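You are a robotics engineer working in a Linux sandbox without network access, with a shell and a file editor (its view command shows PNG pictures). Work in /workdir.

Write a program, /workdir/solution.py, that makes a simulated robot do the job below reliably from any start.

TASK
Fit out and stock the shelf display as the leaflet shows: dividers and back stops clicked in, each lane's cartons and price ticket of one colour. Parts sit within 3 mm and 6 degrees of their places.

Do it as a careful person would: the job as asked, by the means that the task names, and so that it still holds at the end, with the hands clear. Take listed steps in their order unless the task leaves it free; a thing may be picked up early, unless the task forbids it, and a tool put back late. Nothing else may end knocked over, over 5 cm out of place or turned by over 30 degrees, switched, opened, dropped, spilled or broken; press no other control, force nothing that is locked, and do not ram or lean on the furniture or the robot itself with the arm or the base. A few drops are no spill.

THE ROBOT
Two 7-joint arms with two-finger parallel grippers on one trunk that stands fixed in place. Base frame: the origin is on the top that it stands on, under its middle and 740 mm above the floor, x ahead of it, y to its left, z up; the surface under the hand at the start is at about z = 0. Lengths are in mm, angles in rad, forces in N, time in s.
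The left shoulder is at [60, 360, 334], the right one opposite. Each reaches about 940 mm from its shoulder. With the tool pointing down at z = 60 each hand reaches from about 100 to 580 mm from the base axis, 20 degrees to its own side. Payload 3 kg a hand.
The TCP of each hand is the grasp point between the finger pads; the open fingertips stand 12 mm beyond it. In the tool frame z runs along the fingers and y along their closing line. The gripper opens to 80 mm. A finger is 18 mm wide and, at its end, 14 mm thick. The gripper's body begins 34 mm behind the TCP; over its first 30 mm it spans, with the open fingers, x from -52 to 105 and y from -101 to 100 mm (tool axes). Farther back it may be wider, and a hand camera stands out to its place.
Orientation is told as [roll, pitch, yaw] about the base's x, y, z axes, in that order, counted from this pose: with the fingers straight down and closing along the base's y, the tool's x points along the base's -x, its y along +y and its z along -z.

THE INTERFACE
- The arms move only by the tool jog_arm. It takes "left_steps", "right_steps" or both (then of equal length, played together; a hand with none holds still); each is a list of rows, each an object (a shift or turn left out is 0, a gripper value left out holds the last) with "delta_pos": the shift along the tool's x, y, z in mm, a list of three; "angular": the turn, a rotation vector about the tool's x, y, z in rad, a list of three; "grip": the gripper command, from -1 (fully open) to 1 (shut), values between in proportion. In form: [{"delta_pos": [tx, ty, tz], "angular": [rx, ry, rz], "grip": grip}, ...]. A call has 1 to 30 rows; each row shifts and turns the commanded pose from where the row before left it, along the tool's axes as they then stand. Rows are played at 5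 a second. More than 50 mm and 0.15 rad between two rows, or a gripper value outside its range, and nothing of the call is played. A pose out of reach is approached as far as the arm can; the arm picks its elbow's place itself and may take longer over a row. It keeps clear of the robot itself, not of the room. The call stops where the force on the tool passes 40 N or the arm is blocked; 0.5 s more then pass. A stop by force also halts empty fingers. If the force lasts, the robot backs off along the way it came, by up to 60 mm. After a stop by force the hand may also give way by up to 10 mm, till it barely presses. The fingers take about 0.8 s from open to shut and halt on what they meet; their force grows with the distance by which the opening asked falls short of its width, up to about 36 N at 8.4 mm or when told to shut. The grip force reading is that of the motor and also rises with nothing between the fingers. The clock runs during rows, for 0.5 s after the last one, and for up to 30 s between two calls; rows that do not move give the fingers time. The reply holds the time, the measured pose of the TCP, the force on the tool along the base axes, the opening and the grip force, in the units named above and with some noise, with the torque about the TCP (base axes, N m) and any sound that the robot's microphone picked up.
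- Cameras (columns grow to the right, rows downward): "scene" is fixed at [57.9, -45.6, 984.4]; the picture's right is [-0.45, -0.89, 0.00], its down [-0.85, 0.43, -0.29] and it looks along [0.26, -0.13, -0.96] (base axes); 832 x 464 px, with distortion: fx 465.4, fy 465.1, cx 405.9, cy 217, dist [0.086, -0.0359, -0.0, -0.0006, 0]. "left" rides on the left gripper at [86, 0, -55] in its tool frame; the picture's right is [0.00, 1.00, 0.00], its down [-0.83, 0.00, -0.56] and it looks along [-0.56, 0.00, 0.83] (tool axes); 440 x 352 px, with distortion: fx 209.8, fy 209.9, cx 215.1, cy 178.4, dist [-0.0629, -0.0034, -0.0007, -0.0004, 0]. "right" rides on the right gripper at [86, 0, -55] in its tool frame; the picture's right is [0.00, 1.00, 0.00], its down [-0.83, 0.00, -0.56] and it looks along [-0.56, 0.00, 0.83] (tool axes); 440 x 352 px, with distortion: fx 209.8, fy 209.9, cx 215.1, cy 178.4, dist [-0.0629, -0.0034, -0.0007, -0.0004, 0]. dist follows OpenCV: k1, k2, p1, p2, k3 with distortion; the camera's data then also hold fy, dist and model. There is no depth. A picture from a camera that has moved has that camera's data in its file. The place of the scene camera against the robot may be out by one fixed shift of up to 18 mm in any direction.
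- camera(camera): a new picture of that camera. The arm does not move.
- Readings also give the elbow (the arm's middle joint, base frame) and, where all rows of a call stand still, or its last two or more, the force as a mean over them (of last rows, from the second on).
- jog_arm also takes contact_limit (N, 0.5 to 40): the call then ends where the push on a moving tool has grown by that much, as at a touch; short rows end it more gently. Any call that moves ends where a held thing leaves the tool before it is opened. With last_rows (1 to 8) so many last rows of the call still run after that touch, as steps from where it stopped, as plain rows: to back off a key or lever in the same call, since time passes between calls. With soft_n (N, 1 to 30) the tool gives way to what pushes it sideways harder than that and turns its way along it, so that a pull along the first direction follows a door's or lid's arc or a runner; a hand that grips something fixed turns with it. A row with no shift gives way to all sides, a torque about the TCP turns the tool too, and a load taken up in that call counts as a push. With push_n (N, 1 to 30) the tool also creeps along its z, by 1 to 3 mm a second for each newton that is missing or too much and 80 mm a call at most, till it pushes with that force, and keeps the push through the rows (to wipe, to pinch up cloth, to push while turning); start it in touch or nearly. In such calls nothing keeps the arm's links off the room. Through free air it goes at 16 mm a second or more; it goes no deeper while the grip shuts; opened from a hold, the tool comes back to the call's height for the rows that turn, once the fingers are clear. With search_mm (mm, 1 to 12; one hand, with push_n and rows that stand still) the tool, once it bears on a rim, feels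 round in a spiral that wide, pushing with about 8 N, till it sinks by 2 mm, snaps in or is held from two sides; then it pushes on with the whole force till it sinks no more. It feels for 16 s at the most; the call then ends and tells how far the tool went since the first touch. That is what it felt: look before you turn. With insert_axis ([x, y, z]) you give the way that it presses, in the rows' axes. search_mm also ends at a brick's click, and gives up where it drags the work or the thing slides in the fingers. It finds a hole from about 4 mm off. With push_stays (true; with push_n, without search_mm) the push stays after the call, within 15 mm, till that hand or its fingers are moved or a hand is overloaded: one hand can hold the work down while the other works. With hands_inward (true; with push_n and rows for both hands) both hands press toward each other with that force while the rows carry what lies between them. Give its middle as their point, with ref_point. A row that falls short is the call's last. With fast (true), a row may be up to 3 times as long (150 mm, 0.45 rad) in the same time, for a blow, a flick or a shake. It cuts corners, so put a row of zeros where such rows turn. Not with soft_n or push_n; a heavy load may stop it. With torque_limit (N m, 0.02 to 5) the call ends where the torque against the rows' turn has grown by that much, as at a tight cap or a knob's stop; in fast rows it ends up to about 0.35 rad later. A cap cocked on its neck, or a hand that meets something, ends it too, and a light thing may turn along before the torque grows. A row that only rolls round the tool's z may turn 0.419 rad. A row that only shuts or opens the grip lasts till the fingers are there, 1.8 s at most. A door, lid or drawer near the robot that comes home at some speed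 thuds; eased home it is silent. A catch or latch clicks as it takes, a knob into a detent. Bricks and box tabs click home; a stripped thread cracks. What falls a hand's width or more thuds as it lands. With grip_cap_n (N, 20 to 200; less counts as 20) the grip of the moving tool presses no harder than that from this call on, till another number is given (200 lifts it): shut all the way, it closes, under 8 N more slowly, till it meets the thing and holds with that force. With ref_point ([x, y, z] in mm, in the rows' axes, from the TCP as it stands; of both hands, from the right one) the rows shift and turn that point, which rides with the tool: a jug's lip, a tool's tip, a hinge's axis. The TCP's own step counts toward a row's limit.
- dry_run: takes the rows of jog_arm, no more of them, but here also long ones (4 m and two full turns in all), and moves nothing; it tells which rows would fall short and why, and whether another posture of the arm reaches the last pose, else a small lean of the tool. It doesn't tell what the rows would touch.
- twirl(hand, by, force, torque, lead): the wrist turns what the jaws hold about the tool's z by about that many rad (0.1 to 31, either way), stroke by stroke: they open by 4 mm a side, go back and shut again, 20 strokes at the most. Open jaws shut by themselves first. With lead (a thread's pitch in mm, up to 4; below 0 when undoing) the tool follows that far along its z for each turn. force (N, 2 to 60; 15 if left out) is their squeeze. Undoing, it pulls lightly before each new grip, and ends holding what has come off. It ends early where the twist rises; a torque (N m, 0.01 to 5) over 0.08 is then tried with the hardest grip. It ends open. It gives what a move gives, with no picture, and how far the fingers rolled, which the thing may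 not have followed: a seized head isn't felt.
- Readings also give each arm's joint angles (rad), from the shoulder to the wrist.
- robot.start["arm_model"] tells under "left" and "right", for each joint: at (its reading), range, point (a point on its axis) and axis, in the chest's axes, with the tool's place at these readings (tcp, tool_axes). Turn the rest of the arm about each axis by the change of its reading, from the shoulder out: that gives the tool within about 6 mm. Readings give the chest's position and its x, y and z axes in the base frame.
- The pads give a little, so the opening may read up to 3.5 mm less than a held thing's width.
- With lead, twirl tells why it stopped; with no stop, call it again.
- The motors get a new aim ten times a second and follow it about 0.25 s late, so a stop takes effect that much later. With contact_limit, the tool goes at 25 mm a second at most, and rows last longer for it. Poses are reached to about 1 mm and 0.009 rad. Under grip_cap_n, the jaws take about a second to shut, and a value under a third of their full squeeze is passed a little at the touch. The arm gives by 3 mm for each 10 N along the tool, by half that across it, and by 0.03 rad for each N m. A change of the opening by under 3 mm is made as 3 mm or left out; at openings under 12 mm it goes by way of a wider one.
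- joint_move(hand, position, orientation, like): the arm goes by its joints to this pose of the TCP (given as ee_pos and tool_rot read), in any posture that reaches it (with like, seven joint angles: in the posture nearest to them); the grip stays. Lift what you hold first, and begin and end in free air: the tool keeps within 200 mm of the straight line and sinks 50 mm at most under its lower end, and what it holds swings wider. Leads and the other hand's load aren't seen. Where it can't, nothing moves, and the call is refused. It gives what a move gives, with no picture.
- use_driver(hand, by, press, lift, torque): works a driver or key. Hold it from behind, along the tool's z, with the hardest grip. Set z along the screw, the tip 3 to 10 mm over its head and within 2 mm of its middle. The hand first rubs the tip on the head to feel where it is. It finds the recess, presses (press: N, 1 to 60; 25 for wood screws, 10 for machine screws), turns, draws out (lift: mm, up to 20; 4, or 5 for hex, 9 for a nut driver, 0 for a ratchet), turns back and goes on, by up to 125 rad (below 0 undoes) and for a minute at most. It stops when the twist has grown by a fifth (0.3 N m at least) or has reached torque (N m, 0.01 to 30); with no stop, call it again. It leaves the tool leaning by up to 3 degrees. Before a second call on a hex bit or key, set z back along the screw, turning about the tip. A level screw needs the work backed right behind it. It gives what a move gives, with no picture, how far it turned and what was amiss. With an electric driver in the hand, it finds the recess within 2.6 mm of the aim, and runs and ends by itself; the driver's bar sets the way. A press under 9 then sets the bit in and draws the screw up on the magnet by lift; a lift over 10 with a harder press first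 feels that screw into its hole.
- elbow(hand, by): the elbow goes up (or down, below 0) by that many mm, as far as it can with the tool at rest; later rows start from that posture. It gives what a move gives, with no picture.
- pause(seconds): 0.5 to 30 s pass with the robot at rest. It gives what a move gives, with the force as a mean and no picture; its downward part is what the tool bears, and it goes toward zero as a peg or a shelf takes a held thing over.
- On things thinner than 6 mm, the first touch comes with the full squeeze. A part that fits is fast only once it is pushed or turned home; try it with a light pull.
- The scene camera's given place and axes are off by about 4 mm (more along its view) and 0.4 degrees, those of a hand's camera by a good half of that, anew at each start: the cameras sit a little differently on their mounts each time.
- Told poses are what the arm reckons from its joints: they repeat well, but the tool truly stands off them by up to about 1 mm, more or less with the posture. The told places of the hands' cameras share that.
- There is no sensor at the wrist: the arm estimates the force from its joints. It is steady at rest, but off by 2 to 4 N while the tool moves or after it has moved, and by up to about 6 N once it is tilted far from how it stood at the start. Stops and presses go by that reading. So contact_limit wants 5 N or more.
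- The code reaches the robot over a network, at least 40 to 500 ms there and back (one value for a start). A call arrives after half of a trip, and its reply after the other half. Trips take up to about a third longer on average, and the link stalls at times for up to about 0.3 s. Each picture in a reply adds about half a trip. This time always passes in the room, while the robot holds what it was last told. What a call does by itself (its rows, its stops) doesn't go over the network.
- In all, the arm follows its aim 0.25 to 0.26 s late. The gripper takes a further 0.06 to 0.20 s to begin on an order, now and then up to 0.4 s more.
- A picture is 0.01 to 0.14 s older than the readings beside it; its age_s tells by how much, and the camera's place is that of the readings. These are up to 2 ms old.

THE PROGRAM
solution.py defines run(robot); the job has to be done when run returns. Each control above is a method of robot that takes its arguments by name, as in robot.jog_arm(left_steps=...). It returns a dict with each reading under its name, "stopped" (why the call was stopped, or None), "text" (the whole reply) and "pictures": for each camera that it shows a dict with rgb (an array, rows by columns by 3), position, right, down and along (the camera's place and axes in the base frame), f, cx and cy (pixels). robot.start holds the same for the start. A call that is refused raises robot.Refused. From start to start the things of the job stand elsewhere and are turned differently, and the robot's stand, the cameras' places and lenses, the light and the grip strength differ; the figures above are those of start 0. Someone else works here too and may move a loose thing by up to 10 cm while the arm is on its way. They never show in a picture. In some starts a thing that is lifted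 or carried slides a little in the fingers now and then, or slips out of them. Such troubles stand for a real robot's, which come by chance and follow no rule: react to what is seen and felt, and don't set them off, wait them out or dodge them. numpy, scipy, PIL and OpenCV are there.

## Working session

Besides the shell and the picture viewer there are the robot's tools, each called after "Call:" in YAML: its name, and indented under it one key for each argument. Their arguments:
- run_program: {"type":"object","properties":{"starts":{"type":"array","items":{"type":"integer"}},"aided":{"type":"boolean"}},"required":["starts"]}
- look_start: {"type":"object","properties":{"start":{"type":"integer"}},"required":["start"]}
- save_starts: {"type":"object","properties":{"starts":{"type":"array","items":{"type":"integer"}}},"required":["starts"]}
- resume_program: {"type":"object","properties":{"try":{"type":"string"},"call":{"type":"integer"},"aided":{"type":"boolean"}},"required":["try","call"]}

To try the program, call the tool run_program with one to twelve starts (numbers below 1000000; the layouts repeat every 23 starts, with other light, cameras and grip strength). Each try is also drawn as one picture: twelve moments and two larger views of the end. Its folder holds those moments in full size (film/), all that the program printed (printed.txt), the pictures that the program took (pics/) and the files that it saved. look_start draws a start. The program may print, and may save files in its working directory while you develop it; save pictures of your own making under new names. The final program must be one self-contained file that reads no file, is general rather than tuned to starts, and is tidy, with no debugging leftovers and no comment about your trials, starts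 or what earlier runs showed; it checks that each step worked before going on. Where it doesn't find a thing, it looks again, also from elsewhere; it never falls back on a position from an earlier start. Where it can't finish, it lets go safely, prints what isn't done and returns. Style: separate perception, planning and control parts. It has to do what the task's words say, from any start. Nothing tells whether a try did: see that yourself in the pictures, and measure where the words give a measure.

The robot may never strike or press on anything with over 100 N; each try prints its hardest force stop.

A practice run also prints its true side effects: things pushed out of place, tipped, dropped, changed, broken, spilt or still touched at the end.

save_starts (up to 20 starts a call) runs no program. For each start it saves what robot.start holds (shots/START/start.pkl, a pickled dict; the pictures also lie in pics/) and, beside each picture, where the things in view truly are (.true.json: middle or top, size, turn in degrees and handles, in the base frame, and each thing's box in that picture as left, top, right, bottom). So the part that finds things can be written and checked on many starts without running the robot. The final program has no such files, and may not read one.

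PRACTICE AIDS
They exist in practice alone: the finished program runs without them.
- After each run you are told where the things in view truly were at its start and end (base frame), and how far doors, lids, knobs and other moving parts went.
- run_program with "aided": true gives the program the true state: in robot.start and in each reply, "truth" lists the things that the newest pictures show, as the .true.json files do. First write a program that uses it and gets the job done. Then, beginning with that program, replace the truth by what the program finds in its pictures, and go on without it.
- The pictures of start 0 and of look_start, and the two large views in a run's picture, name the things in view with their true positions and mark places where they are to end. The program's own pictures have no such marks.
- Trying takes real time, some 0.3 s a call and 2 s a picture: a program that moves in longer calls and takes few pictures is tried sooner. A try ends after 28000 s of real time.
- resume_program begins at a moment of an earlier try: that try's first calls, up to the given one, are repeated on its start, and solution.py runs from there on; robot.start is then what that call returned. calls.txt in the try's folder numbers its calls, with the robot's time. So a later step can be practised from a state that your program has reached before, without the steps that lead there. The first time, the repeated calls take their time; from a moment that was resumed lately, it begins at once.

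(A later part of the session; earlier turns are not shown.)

```bash
cd /workdir; cat src/e_finding.py src/f_motion.py src/h_rig.py
```

```text
# =============================================================================
# PERCEPTION: finding the bench, the kit and the cameras' true places
# =============================================================================

MAP_STEP = 4.0
MAP_POINTS = np.stack(np.meshgrid(np.arange(-120, 900, MAP_STEP), np.arange(-1300, 640, MAP_STEP), [0.0],
                                  indexing="ij"), -1)[:, :, 0]


def from_above(views, colour, z=0.0):
    """For each view a map of the colour on a level plane; NaN where the view does not show it."""
    points = MAP_POINTS + z * Z
    return np.array([np.where(view.shows(points), view.share_at(colour, points), np.nan) for view in views])


def bench_ends(views):
    """How far the bench's wood is seen to reach ahead and to the right."""
    wood = (np.nan_to_num(from_above(views, "wood")).max(0) > 0.6).astype(np.uint8)
    wood = cv2.morphologyEx(wood, cv2.MORPH_OPEN, np.ones((7, 7), np.uint8))
    _, labels, stats, _ = cv2.connectedComponentsWithStats(wood)
    wood = np.isin(labels, 1 + np.nonzero(stats[1:, cv2.CC_STAT_AREA] > 1500)[0])
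    if not wood.any():
        return 0.0, 0.0
    return MAP_POINTS[wood.sum(1) > 25, 0, 0].max(initial=0.0), MAP_POINTS[0, wood.sum(0) > 25, 1].min(initial=0.0)


def camera_mount(views, told):
    """A hand camera's true pose on its tool, from where the pictures show the finger pads."""
    change, prior = np.zeros(6), 1 / np.array([2.5, 2.5, 3.5, 0.003, 0.003, 0.003]) ** 2

    def traced(reach):
        for view in views:
            view.camera = view.tool @ told @ pose(change[:3], rot_of(change[3:]))
            view.depth[:] = np.inf
            traces = Traces(view, pad_edges(view.opening).at(view.tool), reach=reach)
            yield traces, -traces.sensitivity(view.eye) @ np.kron(np.eye(2), view.camera[:3, :3])

    trials = grid_of(np.arange(-6.5, 6.6, 0.5), np.arange(-6.5, 6.6, 0.5), np.arange(-9, 11.1, 1.0))
    change[:3] = trials[sum(traces.merit(trials @ slope[:, :3].T) for traces, slope in traced(20)).argmax()]
    for spread in (2.5, 2, 1.5, 1, 1):
        square, pull = np.diag(prior), -prior * change
        for traces, slope in traced(5):
            offset, strength = traces.nearest(spread)
            weight = robust_weights(offset, strength, spread) * 4 / len(views)
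            square, pull = square + slope.T @ (slope * weight[:, None]), pull + slope.T @ (weight * offset)
        change += np.linalg.solve(square, pull)
    return told @ pose(change[:3], rot_of(change[3:]))


def best_places(views, inside, around, yaws, z, count=1):
    """The best poses of a flat grey shape; it and the wood round it are given as boxes."""
    maps = from_above(views, "grey", z)
    vote = (np.nansum(2 * maps - 1, 0) / np.maximum(np.isfinite(maps).sum(0), 1)).astype(np.float32)
    cells = np.arange(-60, 61) * MAP_STEP
    cells = grid_of(cells, cells, [0.0]).reshape(len(cells), len(cells), 3)
    scores = []
    for yaw in yaws:
        shape, whole = (boxes.at(flat_pose(0, 0, yaw)).distance(cells).min(-1) <= 0 for boxes in (inside, around))
        rim = whole & ~shape
        scores.append(cv2.filter2D(vote, -1, shape / shape.sum() - rim / rim.sum(), borderType=cv2.BORDER_CONSTANT))
    scores, found = np.array(scores), []
    for _ in range(count):
        k, i, j = np.unravel_index(scores.argmax(), scores.shape)
        found.append(flat_pose(*MAP_POINTS[i, j, :2], yaws[k]))
        scores[:, max(i - 25, 0):i + 25, max(j - 25, 0):j + 25] = -9
    return found


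def find_base(views):
    plate = BASE_BOXES[:1]
    rough = best_places(views, plate, plate.grown(14), np.arange(36) * np.pi / 36, PLATE, 2)
    views = sorted(views, key=lambda view: -view.shows(apply(rough[0], BASE_EDGES.point)).sum())[:5]
    fits = [fit(BASE_EDGES[::4], BASE_BOXES, guess @ turn, views, (8, 8, 0.06))
            for guess in rough for turn in (np.eye(4), HALF_TURN)]
    best = max(fits, key=lambda found: found.match)
    return best.pose if best.match > 0.25 else None


def find_leaflet(views):
    """The leaflet's pose, and the lanes' colours from left to right as its view from above shows them."""
    rough = best_places(views, Boxes.spanning((-210, 210, 0, 24, -1, 1)), Boxes.spanning((-240, 240, -20, 24, -1, 1)),
                        np.linspace(-0.4, 0.4, 21) - np.pi / 2, 0.0, 3)
    left, right, low, high = LEAFLET_PLAN
    lanes = np.array([grid_of(np.linspace(-5, 5, 4) + (left + right) / 2 + 0.35 * PITCH * lane,
                              low + np.linspace(0.25, 0.55, 6) * (high - low), [0.0]) for lane in (-1, 0, 1)])
    for guess in rough:
        where = fit(LEAFLET_EDGES, Boxes(), guess, views, (14, 14, 0.04)).pose
        points = apply(where @ LEAFLET_SHEET, lanes)
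        seen = np.array([view.shows(points) for view in views])
        shares = {colour: (np.array([view.share_at(colour, points) for view in views]) * seen).sum((0, 2))
                  / np.maximum(seen.sum((0, 2)), 1) for colour in LANE_COLOURS}
        for order in itertools.permutations(LANE_COLOURS):
            if min(shares[colour][lane] for lane, colour in enumerate(order)) > 0.25:
                return where, order
    return None, None


def silhouette(view, boxes):
    """The boxes' shape in the picture, with a margin, and the pixel at which it begins."""
    corners = boxes.corners()
    pixels = np.clip(view.pixels(corners).reshape(-1, 2), -150, 600)
    origin = np.floor(pixels.min(0)).astype(int) - 3
    shape = np.zeros(np.ceil(pixels.max(0) - origin + 4).astype(int)[::-1], np.float32)
    for outline in corners:
        view.paint(shape, outline, 1.0, origin)
    return shape, origin


def colour_votes(view, colour):
    """For each pixel: 1 for the colour, -1 against it, 0 where the robot or another part may hide it."""
    share = cv2.morphologyEx(view.share(colour), cv2.MORPH_CLOSE, np.ones((5, 5), np.uint8))
    parts = sum(view.share(other) for other in LANE_COLOURS + ("purple", "yellow") if other != colour)
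    return np.where(np.isfinite(view.depth), 0, share - (1 - share) * (1 - 0.8 * np.minimum(parts, 1))).astype(np.float32)


def sightings(view, kind, colour, rests, floor_at):
    """Rough poses at which the kind's silhouette fits the picture's patches of a colour."""
    vote, found, pad = colour_votes(view, colour), [], 400
    _, _, stats, centres = cv2.connectedComponentsWithStats((vote > 0.2).astype(np.uint8))
    vote = np.pad(vote, pad)
    for (_, _, width, height, area), centre in zip(stats[1:], centres[1:]):
        trials, reach = [], min(int(max(width, height) / 2) + 2, 90)
        for rest in rests if area > 40 else ():
            middle = apply(rest, kind.middle)[2]
            floor = floor_at(view.at_height(centre, middle))
            if floor is None:
                continue
            x, y, _ = view.at_height(centre, floor + middle)
            for yaw in np.arange(0, 2 * np.pi / len(kind.likenesses), min(0.262, 8 / kind.size[:2].max())):
                shape, origin = silhouette(view, kind.boxes.at(flat_pose(x, y, yaw, floor) @ rest))
                if area < 0.3 * shape.sum():
                    continue
                rim = 0.7 * (cv2.dilate(shape, np.ones((7, 7), np.uint8)) - shape)
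                (left, top), (right, bottom) = origin + pad - reach, origin + pad + reach + shape.shape[::-1]
                score = cv2.matchTemplate(vote[top:bottom, left:right], shape - rim, cv2.TM_CCORR)
                _, best, _, shift = cv2.minMaxLoc(score / (shape.sum() + rim.sum()))
                spot = view.at_height(centre + shift - reach, floor + middle)
                trials.append((best, flat_pose(*spot[:2], yaw, floor) @ rest))
        found += distinct([trial for trial in trials if trial[0] > 0.4], kind, 12, 0.5)[:3]
    return found


def distinct(rated, kind, distance, angle):
    """The best of the rated poses, leaving out those near a better one."""
    kept = []
    for score, where in sorted(rated, key=lambda entry: -entry[0]):
        if all(np.any(np.array(misplacement(kind, where, other)) > (distance, angle)) for _, other in kept):
            kept.append((score, where))
    return kept


def misplacement(kind, a, b):
    """Distance between the middles of two poses of a part, and the least angle between them."""
    cosine = max((np.trace(a[:3, :3].T @ (b @ like)[:3, :3]) - 1) / 2 for like in kind.likenesses)
    return np.linalg.norm(apply(a, kind.middle) - apply(b, kind.middle)), np.arccos(np.clip(cosine, -1, 1))


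def agreement(views, kind, colour, where):
    """How well the pictures' colours bear out a part at a pose: up to 1."""
    total = weight = 0.0
    for view in views:
        if view.shows(apply(where, kind.middle)[None])[0]:
            shape, (left, top) = silhouette(view, kind.boxes.at(where))
            vote = np.pad(colour_votes(view, colour), 400)[top + 400:, left + 400:][:shape.shape[0], :shape.shape[1]]
            total, weight = total + (vote * shape).sum() / shape.sum(), weight + (np.abs(vote) * shape).sum() / shape.sum()
    return total / max(weight, 0.5)


def find_loose(views, kind, colour, rests, floor_at, others):
    """Poses of the parts of one kind and colour that the pictures show, the surest first."""
    rough = distinct([entry for view in views for entry in sightings(view, kind, colour, rests, floor_at)], kind, 9, 0.3)
    rated = []
    for _, guess in rough[:24]:
        if agreement(views, kind, colour, guess) > 0.2:
            found = fit(kind.edges[colour], kind.boxes, guess, views, (8, 8, 8 / kind.size[:2].max()), others=others)
            rated.append((found.match * agreement(views, kind, colour, found.pose), found.pose))
    kept = []
    for score, where in sorted(rated, key=lambda entry: -entry[0]):
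        if kind.boxes.at(where).gap(Boxes.joined(kind.boxes.at(other) for _, other in kept)) > -2:
            kept.append((score, where))
    return kept


def holder_model(holder):
    edges = Edges.joined(kind.edges[kind.colours[0]].at(where) for kind, where in holder.poses() if kind is not TICKET)
    return edges, Boxes.joined([holder.boxes()] + [kind.boxes.at(where) for kind, where in holder.poses()
                                                   if kind is not FENCE])


def find_holder(holder, guesses, views):
    fits = [fit(*holder_model(holder), guess, views, (6, 6, 0.06)) for guess in guesses]
    return sorted(fits, key=lambda found: -found.match)


# =============================================================================
# PLANNING: postures and ways through free space
# =============================================================================

JOINT_SWEEP = np.array([800.0, 800, 550, 600, 280, 280, 130])
SELF_PAIRS = ((0, 5), (0, 6), (0, 7), (1, 5), (1, 6), (1, 7), (2, 6), (2, 7), (3, 7))


class Space:
    """The room as one arm meets it, with the other arm at rest and, maybe, a load in the hand."""

    def __init__(self, hand, obstacles, other_joints, load=None):
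        self.hand, self.load = hand, load
        self.obstacles = obstacles + TRUNK
        self.radius, self.link = SPHERES[:, 3], SPHERE_LINK
        if load is not None:
            self.radius = np.concatenate([self.radius, load[:, 3]])
            self.link = np.concatenate([self.link, [HAND_LINK] * len(load)])
        self.other = sphere_places(other_hand(hand), other_joints)
        self.pairs = np.nonzero(sum(np.outer(self.link == a, self.link == b) for a, b in SELF_PAIRS))

    def clearance(self, joints, near_work=False):
        """Least distance for each posture. Near the work the hand's own room is judged elsewhere."""
        places = sphere_places(self.hand, np.atleast_2d(joints), self.load)
        outer = (self.link >= 2) & ((self.link < HAND_LINK) | (not near_work))
        room = (self.obstacles.distance(places[:, outer]).min(-1) - self.radius[outer]).min(-1)
        i, j = self.pairs
        own = (np.linalg.norm(places[:, i] - places[:, j], axis=-1) - self.radius[i] - self.radius[j]).min(-1)
        square = (places ** 2).sum(-1)[..., None] - 2 * places @ self.other.T + (self.other ** 2).sum(-1)
        other = (np.sqrt(np.maximum(square, 0)) - self.radius[:, None] - SPHERES[:, 3]).min((1, 2))
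        return np.minimum(room, np.minimum(own, other - 15.0))

    def line_is_free(self, a, b, margins):
        """Whether the straight way between two postures keeps the wanted room; less is asked near its ends."""
        length = np.linalg.norm((b - a) * JOINT_SWEEP)
        share = np.linspace(0, 1, int(length / 22) + 2)
        wanted = np.minimum(margins[1], np.minimum(margins[0] + 0.1 * share * length,
                                                   margins[2] + 0.1 * (1 - share) * length))
        for some in (slice(None, None, 6), slice(None)):
            if (self.clearance(a + share[some, None] * (b - a)) < wanted[some] - 0.5).any():
                return False
        return True

    def way(self, start, goal, rng, margin=25.0):
        """Postures that lead from start to goal by free straight lines, or None."""
        ends = np.minimum(self.clearance([start, goal]) - 2.0, margin)

        def free(a, b):
            at = [ends[0] if q is start else ends[1] if q is goal else margin for q in (a, b)]
            return self.line_is_free(a, b, (at[0], margin, at[1]))

        if free(start, goal):
            return [goal]
        for rise in (60, 130, 220):
            raised = [follow(self.hand, q, shifted(tool_pose(self.hand, q), rise * Z))[0] for q in (start, goal)]
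            chain = [start] + raised + [goal]
            if limit_margin(np.array(raised)).min() > 0.03 and all(map(free, chain, chain[1:])):
                return self._shortened(chain, free)[1:]
        chain = self._grow_trees(start, goal, free, rng)
        return chain and self._shortened(chain, free)[1:]

    @staticmethod
    def _shortened(chain, free):
        short, at = [chain[0]], 0
        while at < len(chain) - 1:
            at = next(k for k in range(len(chain) - 1, at, -1) if k == at + 1 or free(chain[at], chain[k]))
            short.append(chain[at])
        return short

    @staticmethod
    def _grow_trees(start, goal, free, rng):
        """Grows a random tree from either end till the two meet."""
        trees = [[(start, None)], [(goal, None)]]

        def nearest(tree, q):
            return int(np.argmin([np.linalg.norm((node - q) * JOINT_SWEEP) for node, _ in tree]))

        def trail(tree, k):
            return [] if k is None else trail(tree, tree[k][1]) + [tree[k][0]]

        for turn in range(500):
            mine, theirs = trees[turn % 2], trees[1 - turn % 2]
            aim = start + rng.random() * (goal - start) + rng.normal(size=7) * (0.35 + turn / 400)
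            aim = np.clip(aim, JOINT_LOW + 0.08, JOINT_HIGH - 0.08)
            k = nearest(mine, aim)
            step = aim - mine[k][0]
            node = mine[k][0] + step * min(1.0, 450 / np.linalg.norm(step * JOINT_SWEEP))
            if not free(mine[k][0], node):
                continue
            mine.append((node, k))
            k = nearest(theirs, node)
            if free(node, theirs[k][0]):
                chain = trail(mine, len(mine) - 1) + trail(theirs, k)[::-1]
                return chain[::-1] if turn % 2 else chain
        return None

    def rated_postures(self, tools, near_work=False, margin=8.0):
        """Postures at the first tool pose from which the arm can follow all the others, best first."""
        first = postures(self.hand, tools[0])
        first = first[(np.abs(first[:, 2]) < 2.0) | (np.abs(first[:, 1]) < 0.6)]
        joints, cost = first, np.zeros(len(first))
        for k, tool in enumerate(tools):
            if k and len(first):
                joints, reached = follow(self.hand, joints, tool)
                keep = reached & (limit_margin(joints) > 0.04)
                first, joints, cost = first[keep], joints[keep], cost[keep]
            if not len(first):
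                break
            room = self.clearance(joints, near_work)
            cost = np.maximum(cost, posture_cost(self.hand, joints) + 3 * np.exp(-np.maximum(room, 0) / 20))
            keep = room > margin
            first, joints, cost = first[keep], joints[keep], cost[keep]
        order = np.argsort(cost)
        return first[order], cost[order]


def other_hand(hand):
    return HANDS[1 - HANDS.index(hand)]


def posture_cost(hand, joints):
    """Low for an upright elbow, far from joint limits and from stretched or singular postures."""
    agility = np.linalg.svd(jacobian(hand, joints), compute_uv=False)[:, -1]
    return (0.25 * joints[:, 2] ** 2 + 0.12 * joints[:, 4] ** 2 + 0.1 * joints[:, 0] ** 2
            + 3 * np.exp(-limit_margin(joints) / 0.12) + 4 * np.exp(-agility / 0.07))


# =============================================================================
# CONTROL: the robot's calls
# =============================================================================

class Setback(Exception):
    """A step did not work out; the job looks again and goes on from what it sees."""


class Rig:
    """The robot's controls in terms of poses, with its latest readings."""

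    def __init__(self, robot):
        self.robot, self.reply = robot, robot.start
        self.aim = {hand: self.tool(hand) for hand in HANDS}
        self.told_mount = {hand: inverse(self.tool(hand)) @ View(robot.start["pictures"][hand]).camera
                           for hand in HANDS}
        self.mount = dict(self.told_mount)

    def joints(self, hand):
        return np.array(self.reply[hand + "_joint angles"], float)

    def tool(self, hand):
        turn = Rotation.from_euler("xyz", self.reply[hand + "_tool_rot"]).as_matrix() @ TOOL_DOWN
        return pose(self.reply[hand + "_ee_pos"], turn)

    def opening(self, hand):
        return float(self.reply[hand + "_finger_gap"])

    def force(self, hand):
        return np.array(self.reply[hand + "_force"], float)

    def view(self, hand, picture):
        view = View(picture, hand, self.opening(hand), {side: self.joints(side) for side in HANDS})
        view.tool = view.camera @ inverse(self.told_mount[hand])
        view.mount_at(self.mount[hand])
        return view

    def look(self, hand):
        return self.view(hand, self.robot.camera(camera=hand)["pictures"][hand])

    def hop(self, hand, joints):
        """A short move by the joints."""
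        tool = tool_pose(hand, joints)
        angles = Rotation.from_matrix(tool[:3, :3] @ TOOL_DOWN).as_euler("xyz")
        try:
            self.reply = self.robot.joint_move(hand=hand, position=tool[:3, 3].tolist(), orientation=angles.tolist(),
                                               like=joints.tolist())
        except self.robot.Refused as refusal:
            raise Setback(f"the {hand} arm's move was refused: {refusal}") from refusal
        self.aim[hand] = self.tool(hand) if self.reply["stopped"] else tool
        if self.reply["stopped"]:
            raise Setback(f"the {hand} arm was stopped: {self.reply['stopped']}")

    def jog(self, hand, *tools, step=10.0, rest=0, **limits):
        """Moves the tool along straight lines by `step` mm a row, and tells whether it got there."""
        chain = [self.aim[hand]]
        for tool in tools:
            distance, angle = apart(chain[-1], tool)
            count = max(1, int(np.ceil(max(distance / step, angle / 0.1))))
            chain += [between(chain[-1], tool, (k + 1) / count) for k in range(count)]
        changes = [inverse(a) @ b for a, b in zip(chain, chain[1:])] + [np.eye(4)] * rest
        rows = [{"delta_pos": c[:3, 3].tolist(), "angular": rotvec_of(c[:3, :3]).tolist()} for c in changes]
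        for first in range(0, len(rows), 30):
            self.reply = self.robot.jog_arm(**{hand + "_steps": rows[first:first + 30]}, **limits)
            if self.reply["stopped"]:
                self.aim[hand] = self.tool(hand)
                return False
        self.aim[hand] = chain[-1]
        return True

    def set_fingers(self, hand, opening, **limits):
        command = float(np.clip(1 - 2 * opening / FULL_OPENING, -1, 1))
        self.reply = self.robot.jog_arm(**{hand + "_steps": [{"grip": command}]}, **limits)
```

```bash
cd /workdir; cat dev/load.py dev/hook.py dev/survey0.py /tmp/a.py
```

```text
import glob,pickle,sys,time,json
_src=''.join(open(f).read() for f in sorted(glob.glob('/workdir/src/*.py')))
open('/tmp/_all.py','w').write(_src)
exec(compile(_src,'/tmp/_all.py','exec'))
np.set_printoptions(precision=2,suppress=True,linewidth=170)
def rundir(run): return glob.glob(f'/workdir/runs/{run:03d}_*')[0] if isinstance(run,int) else f'/workdir/runs/{run[0]:03d}_start{run[1]}'
def log(run): return pickle.load(open(rundir(run)+'/log.pkl','rb'))
def startof(run): return int(rundir(run).split('start')[-1].split('_')[0])
def shots(run):
    S=pickle.load(open(rundir(run)+'/shots.pkl','rb'))
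    for s in S:
        if s['rgb'].ndim<3: s['rgb']=cv2.imdecode(s['rgb'],1)
    return S
def start(s): return pickle.load(open(f'/workdir/shots/{s}/start.pkl','rb'))
def toolof(rd,h): return pose(rd[h+'_ee_pos'],Rotation.from_euler('xyz',rd[h+'_tool_rot']).as_matrix()@TOOL_DOWN)
class _R: pass
def rigof(st):
    r=_R(); r.start=st; return Rig(r)
def viewsof(run,calib=True,S=None,ncal=10):
    S=shots(run) if S is None else S
    if isinstance(run,int) and run<10: g=rigof(start(startof(run)))
    else: g=rigof({**S[0]['read'],'pictures':{'left':S[0],'right':S[1]}})
    V=[]
    for s in S:
        if s['cam']=='scene': continue
        g.reply=s['read']; v=g.view(s['cam'],s); v.truth=s['truth']; v.tag=s.get('tag'); v.call=s.get('call'); V.append(v)
    if calib:
        for h in HANDS:
            W=[v for v in V[:ncal] if v.hand==h and v.opening>60]
            if W: g.mount[h]=camera_mount(W,g.told_mount[h])
        for v in V: v.mount_at(g.mount[v.hand])
    return g,V
def save(ims,cols,name='/tmp/v.png'):
    ims=list(ims)
    H=max(i.shape[0] for i in ims);W=max(i.shape[1] for i in ims)
    ims=[np.pad(i,((0,H-i.shape[0]),(0,W-i.shape[1]),(0,0))) for i in ims]
    while len(ims)%cols: ims.append(np.zeros_like(ims[0]))
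    cv2.imwrite(name,np.vstack([np.hstack(ims[i:i+cols]) for i in range(0,len(ims),cols)])[:,:,::-1])
def draw(v,trs=(),sc=3,crop=None,gain=1.3,text=None):
    im=cv2.resize((np.clip(v.rgb/255*gain,0,1)**.8*255).astype(np.uint8),None,fx=sc,fy=sc,interpolation=cv2.INTER_CUBIC)
    for t in trs:
        for p,m in zip(t.pixel,t.matched()):
            cv2.circle(im,tuple(np.round(((p+.5)*sc-.5)*16).astype(int)),16 if sc>1.5 else 8,(0,255,0) if m>.4 else (255,0,0),-1,cv2.LINE_AA,4)
    if crop: im=im[int(max(crop[2],0)*sc):int(crop[3]*sc),int(max(crop[0],0)*sc):int(crop[1]*sc)]
    im=np.ascontiguousarray(im[::-1,::-1])
    if text is not None: cv2.putText(im,str(text),(4,16),0,.5,(255,255,0),1,cv2.LINE_AA)
    return im


import pickle as _pk, time as _tm, traceback as _tb
np.set_printoptions(precision=1,suppress=True,linewidth=170)
class _Rec:
    def __init__(s,r):
        s._r=r; s.start=r.start; s.Refused=r.Refused; s.last=r.start; s.shots=[]; s.n=0; s.log=[]
        if not all(h in (r.start.get('pictures') or {}) for h in HANDS):
            s.start=s.last=dict(r.pause(seconds=0.5)); s.start['pictures']={h:r.camera(camera=h)['pictures'][h] for h in HANDS}; s.n=3
        for h in HANDS: s._keep(h,s.start)
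    def _keep(s,c,r):
        d=dict(r['pictures'][c]); d['rgb']=cv2.imencode('.png',d['rgb'])[1]; d.update(cam=c,truth=r.get('truth'),call=s.n,tag=TAG[0],read={k:v for k,v in s.last.items() if k not in('pictures','truth')}); s.shots.append(d)
    def __getattr__(s,k):
        f=getattr(s._r,k)
        def g(**a):
            r=f(**a); s.n+=1
            if k=='camera': s._keep(a['camera'],r)
            elif k!='dry_run': s.last=r; s.log.append((s.n,k,a,{k:v for k,v in r.items() if k not in('pictures','truth')}))
            return r
        return g
TAG=['']
_run=run
def run(robot):
    rec=_Rec(robot); t0=_tm.time(); c0=_tm.process_time()
    try: _run(rec)
    except Exception: print(_tb.format_exc()[-1500:])
    finally:
        _pk.dump(rec.shots,open('shots.pkl','wb')); _pk.dump(rec.log,open('log.pkl','wb')); print('real %.0f cpu %.0f sim %.0f calls %d pics %d'%(_tm.time()-t0,_tm.process_time()-c0,rec.last['t'],rec.n,len(rec.shots)))

PARKED = np.array([0.0, -0.9, 0.0, 2.0, 0.0, 1.2, 0.0])
def camera_pose(eye, heading, tilt):
    return pose(eye, rot_z(heading) @ rot_y(-tilt) @ np.array([[0.0, 1, 0], [1, 0, 0], [0, 0, -1]]))
def run(robot):
    rig=Rig(robot); rng=np.random.default_rng(0)
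    views=[rig.view(h,robot.start['pictures'][h]) for h in HANDS]
    for v in views:
        rig.mount[v.hand]=camera_mount([v],rig.told_mount[v.hand]); v.mount_at(rig.mount[v.hand])
    own=np.vstack([sphere_places(h,rig.joints(h)) for h in HANDS]); rad=np.tile(SPHERES[:,3],2)
    def ends():
        a,r=bench_ends(views); return max(a,(own[:,0]+rad).max()),min(r,(own[:,1]-rad).min())
    def space(h):
        a,r=E
        return Space(h,Boxes.spanning((-90,1200,-2000,2000,-100,235),(a,1500,-2000,2000,0,2000),(-1000,1500,-2500,r,0,2000)),rig.joints(other_hand(h)))
    def go(h,q):
        w=space(h).way(rig.joints(h),q,rng)
        if not w: print('no way'); return False
        for g in w:
            a=rig.joints(h); n=int(np.ceil(np.linalg.norm((g-a)*JOINT_SWEEP)/700))
            for k in range(1,n+1): rig.hop(h,a+(g-a)*k/n)
        return True
    E=ends(); print(E)
    go('right',PARKED)
    ys=np.linspace(E[1]+950,E[1]+190,4)
    for h in HANDS:
        mine=[y for y in ys if (y>-100)==(h=='left')]
        for y,(x,head,tilt) in [(y,(250,0,.35)) for y in mine]+[(y,(540,np.pi,.35)) for y in mine[::-1]]:
            for dx,dh in ((0,0),(0,.4),(0,-.4),(50,0),(50,.4),(50,-.4),(-50,0)):
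                T=camera_pose((x+dx,y,410),head+dh,tilt)@inverse(rig.mount[h]); Q,c=space(h).rated_postures([T],margin=15)
                if len(Q): break
            else: print('no view',h,x,y); continue
            if go(h,Q[np.argmin(c+np.linalg.norm((Q-rig.joints(h))*JOINT_SWEEP,axis=1)/1500)]): views.append(rig.look(h)); E=ends()
        if h=='left': go(h,PARKED)
    print(E)
exec(open('/workdir/dev/load.py').read())
def P(T): return np.array([*T[:3,3],np.degrees(yaw_of(T)),np.degrees(np.arccos(min(T[2,2],1)))]).round(1)
for s in (0,4,7):
    g,V=viewsof((10,s)); t=time.time()
    def tm():
        global t; d=time.time()-t; t=time.time(); return round(d,1)
    tr=start(s)['pictures']; truth={}
    for v in V:
        for x in v.truth or []: truth[(x['name'],*x['centre'])]=x['yaw']
    print([ (k,y) for k,y in truth.items() if 'stop' in k[0]])
    print('base',P(find_base(V)),tm()); L,o=find_leaflet(V); print(P(L),o,tm())
    fl=lambda p: 0. if -100<p[0]<740 and -1000<p[1]<500 else None
    for c in LANE_COLOURS:
        print(c,[(round(float(sc),2),P(T)) for sc,T in find_loose(V,CARTON,c,CARTON.rests,fl,Boxes())],tm())
    f8=lambda p: 8. if -100<p[0]<740 and -1000<p[1]<500 else None
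    H=find_loose(V,HEADER,'yellow',HEADER.rests[:1],f8,Boxes()); print('header',[(round(float(sc),2),P(T)) for sc,T in H],tm())
    R=find_holder(RACK,[H[0][1]@l@pose((0,-155,-8)) for l in HEADER.likenesses],V); print([(round(f.match,2),P(f.pose)) for f in R],tm())
    S=find_loose(V,STOP,'purple',STOP.rests,f8,Boxes()); print('stop',[(round(float(sc),2),P(T)) for sc,T in S],tm())
    R=find_holder(TRAY,[T@inverse(p) for sc,T in S[:3] if T[2,2]>.9 for p in TRAY_STOPS],V); print([(round(f.match,2),P(f.pose)) for f in R],tm())
```

View /workdir/start0/pics/000_scene.png

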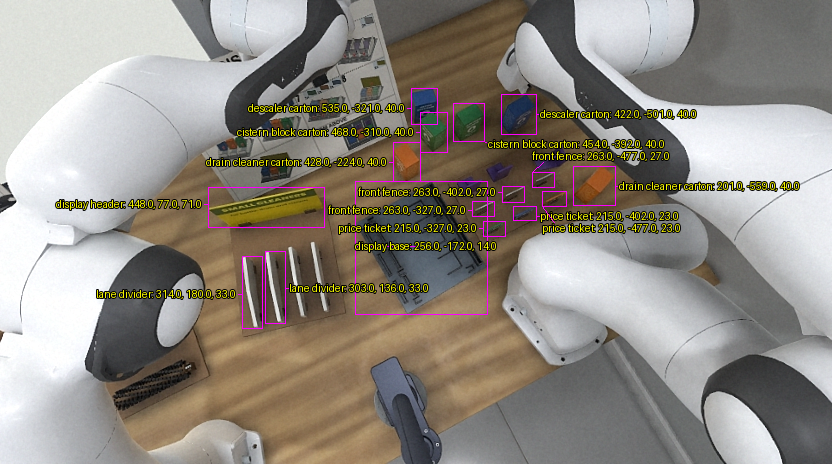

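```bash
cd /workdir; sed -i 's/        return Edges(\*(np.concatenate(\[getattr(s, key) for s in sets\]) for key in Edges.FIELDS))/        sets = list(sets)\n&/' src/c_edges.py; grep -n -A3 "def joined" src/c_edges.py; cat > /tmp/b.py <<'E'
exec(open('/workdir/dev/load.py').read())
g,V=viewsof((10,0))
save([draw(v,sc=1,text=i) for i,v in enumerate(V)],4)
for x in V[3].truth: print(x)
E
python3 /tmp/b.py; python3 /tmp/a.py
```

```text
54:    def joined(sets):
55-        sets = list(sets)
56-        return Edges(*(np.concatenate([getattr(s, key) for s in sets]) for key in Edges.FIELDS))
57-
{'name': 'display base', 'centre': [256.0, -172.0, 14.0], 'size': [226.0, 196.0, 27.0], 'yaw': -176.0, 'tilt': 0, 'foot_top_z': [0.0, 27.0]}
{'name': 'front fence', 'centre': [263.0, -327.0, 27.0], 'size': [44.0, 3.0, 38.0], 'yaw': -90.0, 'tilt': 0, 'foot_top_z': [8.0, 46.0]}
{'name': 'price ticket', 'centre': [215.0, -402.0, 23.0], 'size': [48.0, 3.0, 30.0], 'yaw': -90.0, 'tilt': 0, 'foot_top_z': [8.0, 38.0]}
{'name': 'descaler carton', 'centre': [422.0, -501.0, 40.0], 'size': [50.0, 34.0, 80.0], 'yaw': 96.0, 'tilt': 0, 'foot_top_z': [0.0, 80.0]}
{'name': 'descaler carton', 'centre': [535.0, -321.0, 40.0], 'size': [50.0, 34.0, 80.0], 'yaw': -102.0, 'tilt': 0, 'foot_top_z': [0.0, 80.0]}
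{'name': 'front fence', 'centre': [263.0, -402.0, 27.0], 'size': [44.0, 3.0, 38.0], 'yaw': -90.0, 'tilt': 0, 'foot_top_z': [8.0, 46.0]}
{'name': 'price ticket', 'centre': [215.0, -477.0, 23.0], 'size': [48.0, 3.0, 30.0], 'yaw': -90.0, 'tilt': 0, 'foot_top_z': [8.0, 38.0]}
{'name': 'drain cleaner carton', 'centre': [428.0, -224.0, 40.0], 'size': [50.0, 34.0, 80.0], 'yaw': 7.0, 'tilt': 0, 'foot_top_z': [0.0, 80.0]}
{'name': 'drain cleaner carton', 'centre': [201.0, -559.0, 40.0], 'size': [50.0, 34.0, 80.0], 'yaw': -70.0, 'tilt': 0, 'foot_top_z': [0.0, 80.0]}
{'name': 'front fence', 'centre': [263.0, -477.0, 27.0], 'size': [44.0, 3.0, 38.0], 'yaw': -90.0, 'tilt': 0, 'foot_top_z': [8.0, 46.0]}
{'name': 'price ticket', 'centre': [215.0, -327.0, 23.0], 'size': [48.0, 3.0, 30.0], 'yaw': -90.0, 'tilt': 0, 'foot_top_z': [8.0, 38.0]}
{'name': 'cistern block carton', 'centre': [454.0, -392.0, 40.0], 'size': [50.0, 34.0, 80.0], 'yaw': -86.0, 'tilt': 0, 'foot_top_z': [0.0, 80.0]}
{'name': 'cistern block carton', 'centre': [468.0, -310.0, 40.0], 'size': [50.0, 34.0, 80.0], 'yaw': -168.0, 'tilt': 0, 'foot_top_z': [0.0, 80.0]}
{'name': 'display header', 'centre': [448.0, 77.0, 71.0], 'size': [200.0, 4.0, 125.0], 'yaw': -104.0, 'tilt': 0, 'foot_top_z': [8.0, 133.0]}
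{'name': 'lane divider', 'centre': [314.0, 180.0, 33.0], 'size': [7.0, 140.0, 50.0], 'yaw': -104.0, 'tilt': 0, 'foot_top_z': [8.0, 58.0]}
{'name': 'lane divider', 'centre': [303.0, 136.0, 33.0], 'size': [7.0, 140.0, 50.0], 'yaw': -104.0, 'tilt': 0, 'foot_top_z': [8.0, 58.0]}
[]
base [ 255.1 -172.6    0.  -176.3    0. ] 0.7
[516.5 -65.1   0.  -89.4   0. ] ('blue', 'orange', 'green') 0.4
blue [] 0.7
orange [(0.44, array([ 199.1, -559.1,    0. ,  109.9,    0. ])), (0.41, array([ 426.5, -224.8,    0. ,    7.6,    0. ]))] 1.9
green [(0.26, array([ 453.2, -391.8,    0. ,   98.5,    0. ])), (0.25, array([ 467.8, -310. ,    0. ,   15. ,    0. ]))] 1.7
header [(0.33, array([448.9,  76.3,   8. ,  75.9,   0. ]))] 0.9
[(np.float64(0.63), array([ 298.6,  112. ,    0. , -103.6,    0. ])), (np.float64(0.16), array([599.4,  38.6,   0. ,  76.1,   0. ]))] 0.6
stop [(0.33, array([ 325.3, -327.4,    8. ,  -90.1,    0. ])), (0.33, array([ 326.1, -402.1,    8. ,  -90.2,    0. ])), (0.28, array([ 293.5, -546.8,   24. ,  170.2,   90. ]))] 3.3
[(np.float64(0.5), array([ 261.4, -401.9,    0. ,  -90.1,    0. ])), (np.float64(0.5), array([ 261.3, -401.9,    0. ,  -90.1,    0. ])), (np.float64(0.37), array([ 261.5, -326.6,   -0. ,  -90.2,    0. ])), (np.float64(0.37), array([ 261.5, -326.5,    0. ,  -90.1,    0. ])), (np.float64(0.35), array([ 261.1, -476.6,    0. ,  -90.2,    0. ])), (np.float64(0.22), array([ 266.2, -251.8,    0. ,  -93.3,    0. ]))] 0.4
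[]
base [ 357.  -344.3    0.    13.3    0. ] 0.7
[ 530.4 -280.3    0.   -89.3    0. ] ('blue', 'orange', 'green') 0.4
blue [] 0.5
orange [(0.31, array([ 347.1, -672.5,    0. ,   75.3,    0. ])), (0.31, array([ 408.5, -514.9,    0. ,   96. ,    0. ]))] 1.7
green [(0.27, array([ 496.9, -535.4,    0. ,  101.5,    0. ])), (0.14, array([ 414.5, -647.5,    0. ,   80.5,    0. ]))] 1.5
header [(0.37, array([447. , -38.6,   8. ,  94.2,   0. ]))] 0.9
[(np.float64(0.64), array([292.9, -50.9,   0. , -85.4,   0. ])), (np.float64(0.12), array([601.9, -29. ,   0. ,  94.1,   0. ]))] 0.5
stop [(0.28, array([ 239.7, -620.2,    8. , -108.3,    0. ])), (0.28, array([ 255.4, -546.8,    8. , -103.3,    0. ])), (0.27, array([ 221.7, -693.6,    8. , -104.6,    0. ]))] 3.0
[(np.float64(0.44), array([ 176.6, -606.6,    0. , -103.1,    0. ])), (np.float64(0.44), array([ 176.6, -606.2,   -0. , -103.3,    0. ])), (np.float64(0.43), array([ 177.1, -605.1,    0. , -103.1,    0. ])), (np.float64(0.31), array([ 194.1, -531.8,    0. , -103.1,    0. ])), (np.float64(0.31), array([ 194.7, -530.1,   -0. , -103.4,    0. ])), (np.float64(0.3), array([ 159.6, -679.7,    0. , -103.1,    0. ])), (np.float64(0.29), array([ 159.9, -677.2,   -0. , -103.7,    0. ])), (np.float64(0.19), array([ 211.6, -459. ,    0. , -103.6,    0. ])), (np.float64(0.17), array([ 140.9, -752.2,    0. , -104.5,    0. ]))] 0.7
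[]
base [ 302.9 -139.8    0.   -90.     0. ] 0.8
[495.4  -1.5   0.  -86.7   0. ] ('blue', 'orange', 'green') 0.4
blue [(0.09, array([ 444.7, -534.4,    0. ,  144.4,    0. ]))] 0.7
orange [(0.33, array([ 137.4, -163.6,    0. ,   73.9,    0. ])), (0.31, array([ 460.3, -457.4,    0. ,   72.3,    0. ]))] 2.3
green [(0.26, array([ 477.5, -261.1,    0. ,  108.8,    0. ])), (0.19, array([ 394.4, -346.2,    0. ,  105.1,    0. ]))] 2.1
header [(0.36, array([381.5, 166.3,   8. ,  97.2,   0. ]))] 1.0
[(np.float64(0.58), array([228.7, 145.2,   0. , -82.3,   0. ])), (np.float64(0.15), array([535.5, 185.5,   0. ,  97.1,   0. ]))] 0.5
stop [(0.29, array([ 293.2, -316.6,   24. , -173.6,   90. ])), (0.27, array([ 315.7, -404.5,    8. ,  -90.8,    0. ])), (0.21, array([ 181.1, -568.4,   26. , -170.1,   90. ]))] 3.8
[(np.float64(0.44), array([ 249. , -406.3,    0. ,  -88.8,    0. ])), (np.float64(0.35), array([ 247.6, -330.8,    0. ,  -89. ,    0. ])), (np.float64(0.31), array([ 250.6, -479.1,    0. ,  -89. ,    0. ]))] 0.2
```

View /tmp/v.png

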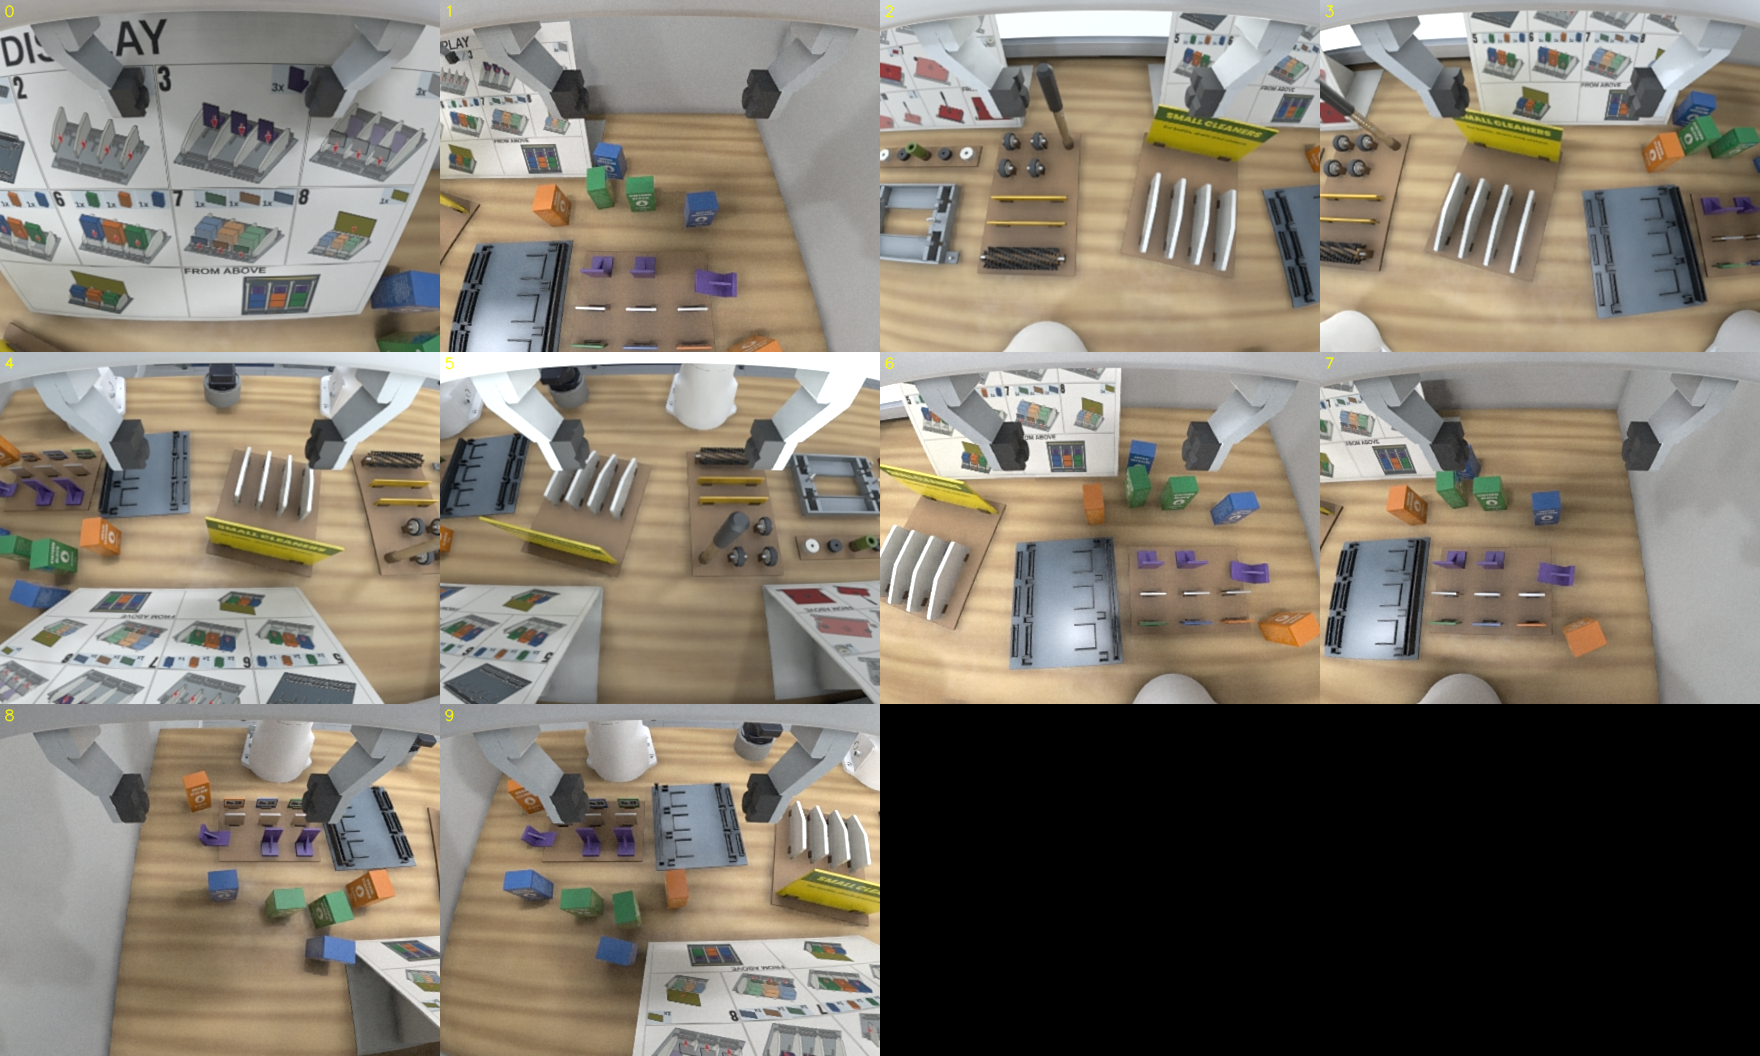

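```bash
cd /workdir; cat > /tmp/b.py <<'E'
exec(open('/workdir/dev/load.py').read())
g,V=viewsof((10,0))
ims=[]
for i in (1,6,8,9):
    v=V[i]
    ims.append(draw(v,sc=1))
    for c in ('blue','green'):
        s=colour_votes(v,c)
        ims.append(np.repeat(((s+1)*127).astype(np.uint8)[::-1,::-1,None],3,2))
    T=flat_pose(422,-501,np.radians(96))
    p=v.pixels(apply(T,grid_of([-15,0,15],[-17,17],[20,60,80])))
    print(i,np.array([sampled(t,p[None])[0] for t in [v._tints[0]+2,v._tints[1]+2]])-2)
    print(sightings(v,CARTON,'blue',CARTON.rests,lambda p:0.))
save(ims,3)
E
python3 /tmp/b.py
```

```text
1 [[-0.45 -0.43  0.2  -0.04 -0.05 -0.43 -0.44 -0.44  0.17 -0.01 -0.06 -0.44 -0.23 -0.45  0.16 -0.12 -0.09 -0.39]
 [ 0.48  0.47 -0.28  0.26  0.2   0.46  0.48  0.47 -0.24  0.14  0.16  0.46  0.37  0.45 -0.24  0.32  0.26  0.47]]
[]
6 [[-0.56 -0.41  0.21  0.06 -0.06 -0.46 -0.28 -0.41  0.21  0.04 -0.06 -0.48 -0.09 -0.23  0.22 -0.08 -0.09 -0.44]
 [ 0.49  0.47 -0.32  0.03  0.19  0.49  0.34  0.48 -0.28  0.04  0.17  0.52  0.2   0.34 -0.33  0.3   0.27  0.51]]
[(0.47512972354888916, array([[  -0.  ,   -0.87,   -0.49,  450.16],
       [   0.  ,   -0.49,    0.87, -547.18],
       [  -1.  ,    0.  ,    0.  ,   25.  ],
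       [   0.  ,    0.  ,    0.  ,    1.  ]])), (0.4508030116558075, array([[  -0.49,   -0.87,    0.  ,  419.21],
       [   0.87,   -0.49,    0.  , -496.67],
       [   0.  ,    0.  ,    1.  ,    0.  ],
       [   0.  ,    0.  ,    0.  ,    1.  ]])), (0.48566731810569763, array([[   0.29,   -0.  ,    0.96,  508.5 ],
       [   0.96,    0.  ,   -0.29, -314.18],
       [   0.  ,    1.  ,    0.  ,   17.  ],
       [   0.  ,    0.  ,    0.  ,    1.  ]])), (0.441477507352829, array([[   0.29,   -0.96,    0.  ,  526.86],
       [   0.96,    0.29,    0.  , -322.9 ],
       [   0.  ,    0.  ,    1.  ,    0.  ],
       [   0.  ,    0.  ,    0.  ,    1.  ]])), (0.43255746364593506, array([[   1.  ,    0.  ,    0.  ,  526.85],
       [   0.  ,    1.  ,    0.  , -320.77],
       [   0.  ,    0.  ,    1.  ,    0.  ],
       [   0.  ,    0.  ,    0.  ,    1.  ]]))]
8 [[ 0.07 -0.01 -0.27 -0.41 -0.44  0.11  0.09  0.01 -0.29 -0.41 -0.42  0.11  0.06  0.02 -0.28 -0.34 -0.35  0.11]
 [ 0.11  0.08  0.4   0.46  0.47 -0.1   0.02  0.05  0.41  0.45  0.46 -0.1   0.1   0.09  0.4   0.43  0.42 -0.12]]
[]
9 [[ 0.07  0.07 -0.24 -0.4  -0.49  0.06  0.08  0.07 -0.27 -0.22 -0.46  0.07  0.02  0.06 -0.28 -0.2  -0.35  0.08]
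 [ 0.04 -0.04  0.38  0.49  0.51  0.02  0.01 -0.01  0.41  0.34  0.51 -0.01  0.17  0.02  0.39  0.34  0.48 -0.05]]
[(0.5326512455940247, array([[   0.13,   -0.99,    0.  ,  536.43],
       [   0.99,    0.13,    0.  , -320.92],
       [   0.  ,    0.  ,    1.  ,    0.  ],
       [   0.  ,    0.  ,    0.  ,    1.  ]])), (0.41790488362312317, array([[   0.7 ,   -0.72,    0.  ,  538.07],
       [   0.72,    0.7 ,    0.  , -324.2 ],
       [   0.  ,    0.  ,    1.  ,    0.  ],
       [   0.  ,    0.  ,    0.  ,    1.  ]])), (0.41052326560020447, array([[  -0.97,   -0.26,    0.  ,  534.87],
       [   0.26,   -0.97,    0.  , -326.11],
       [   0.  ,    0.  ,    1.  ,    0.  ],
       [   0.  ,    0.  ,    0.  ,    1.  ]])), (0.4168480634689331, array([[   0.  ,   -0.96,    0.29,  397.97],
       [   0.  ,    0.29,    0.96, -559.9 ],
       [  -1.  ,    0.  ,    0.  ,   25.  ],
       [   0.  ,    0.  ,    0.  ,    1.  ]]))]
```

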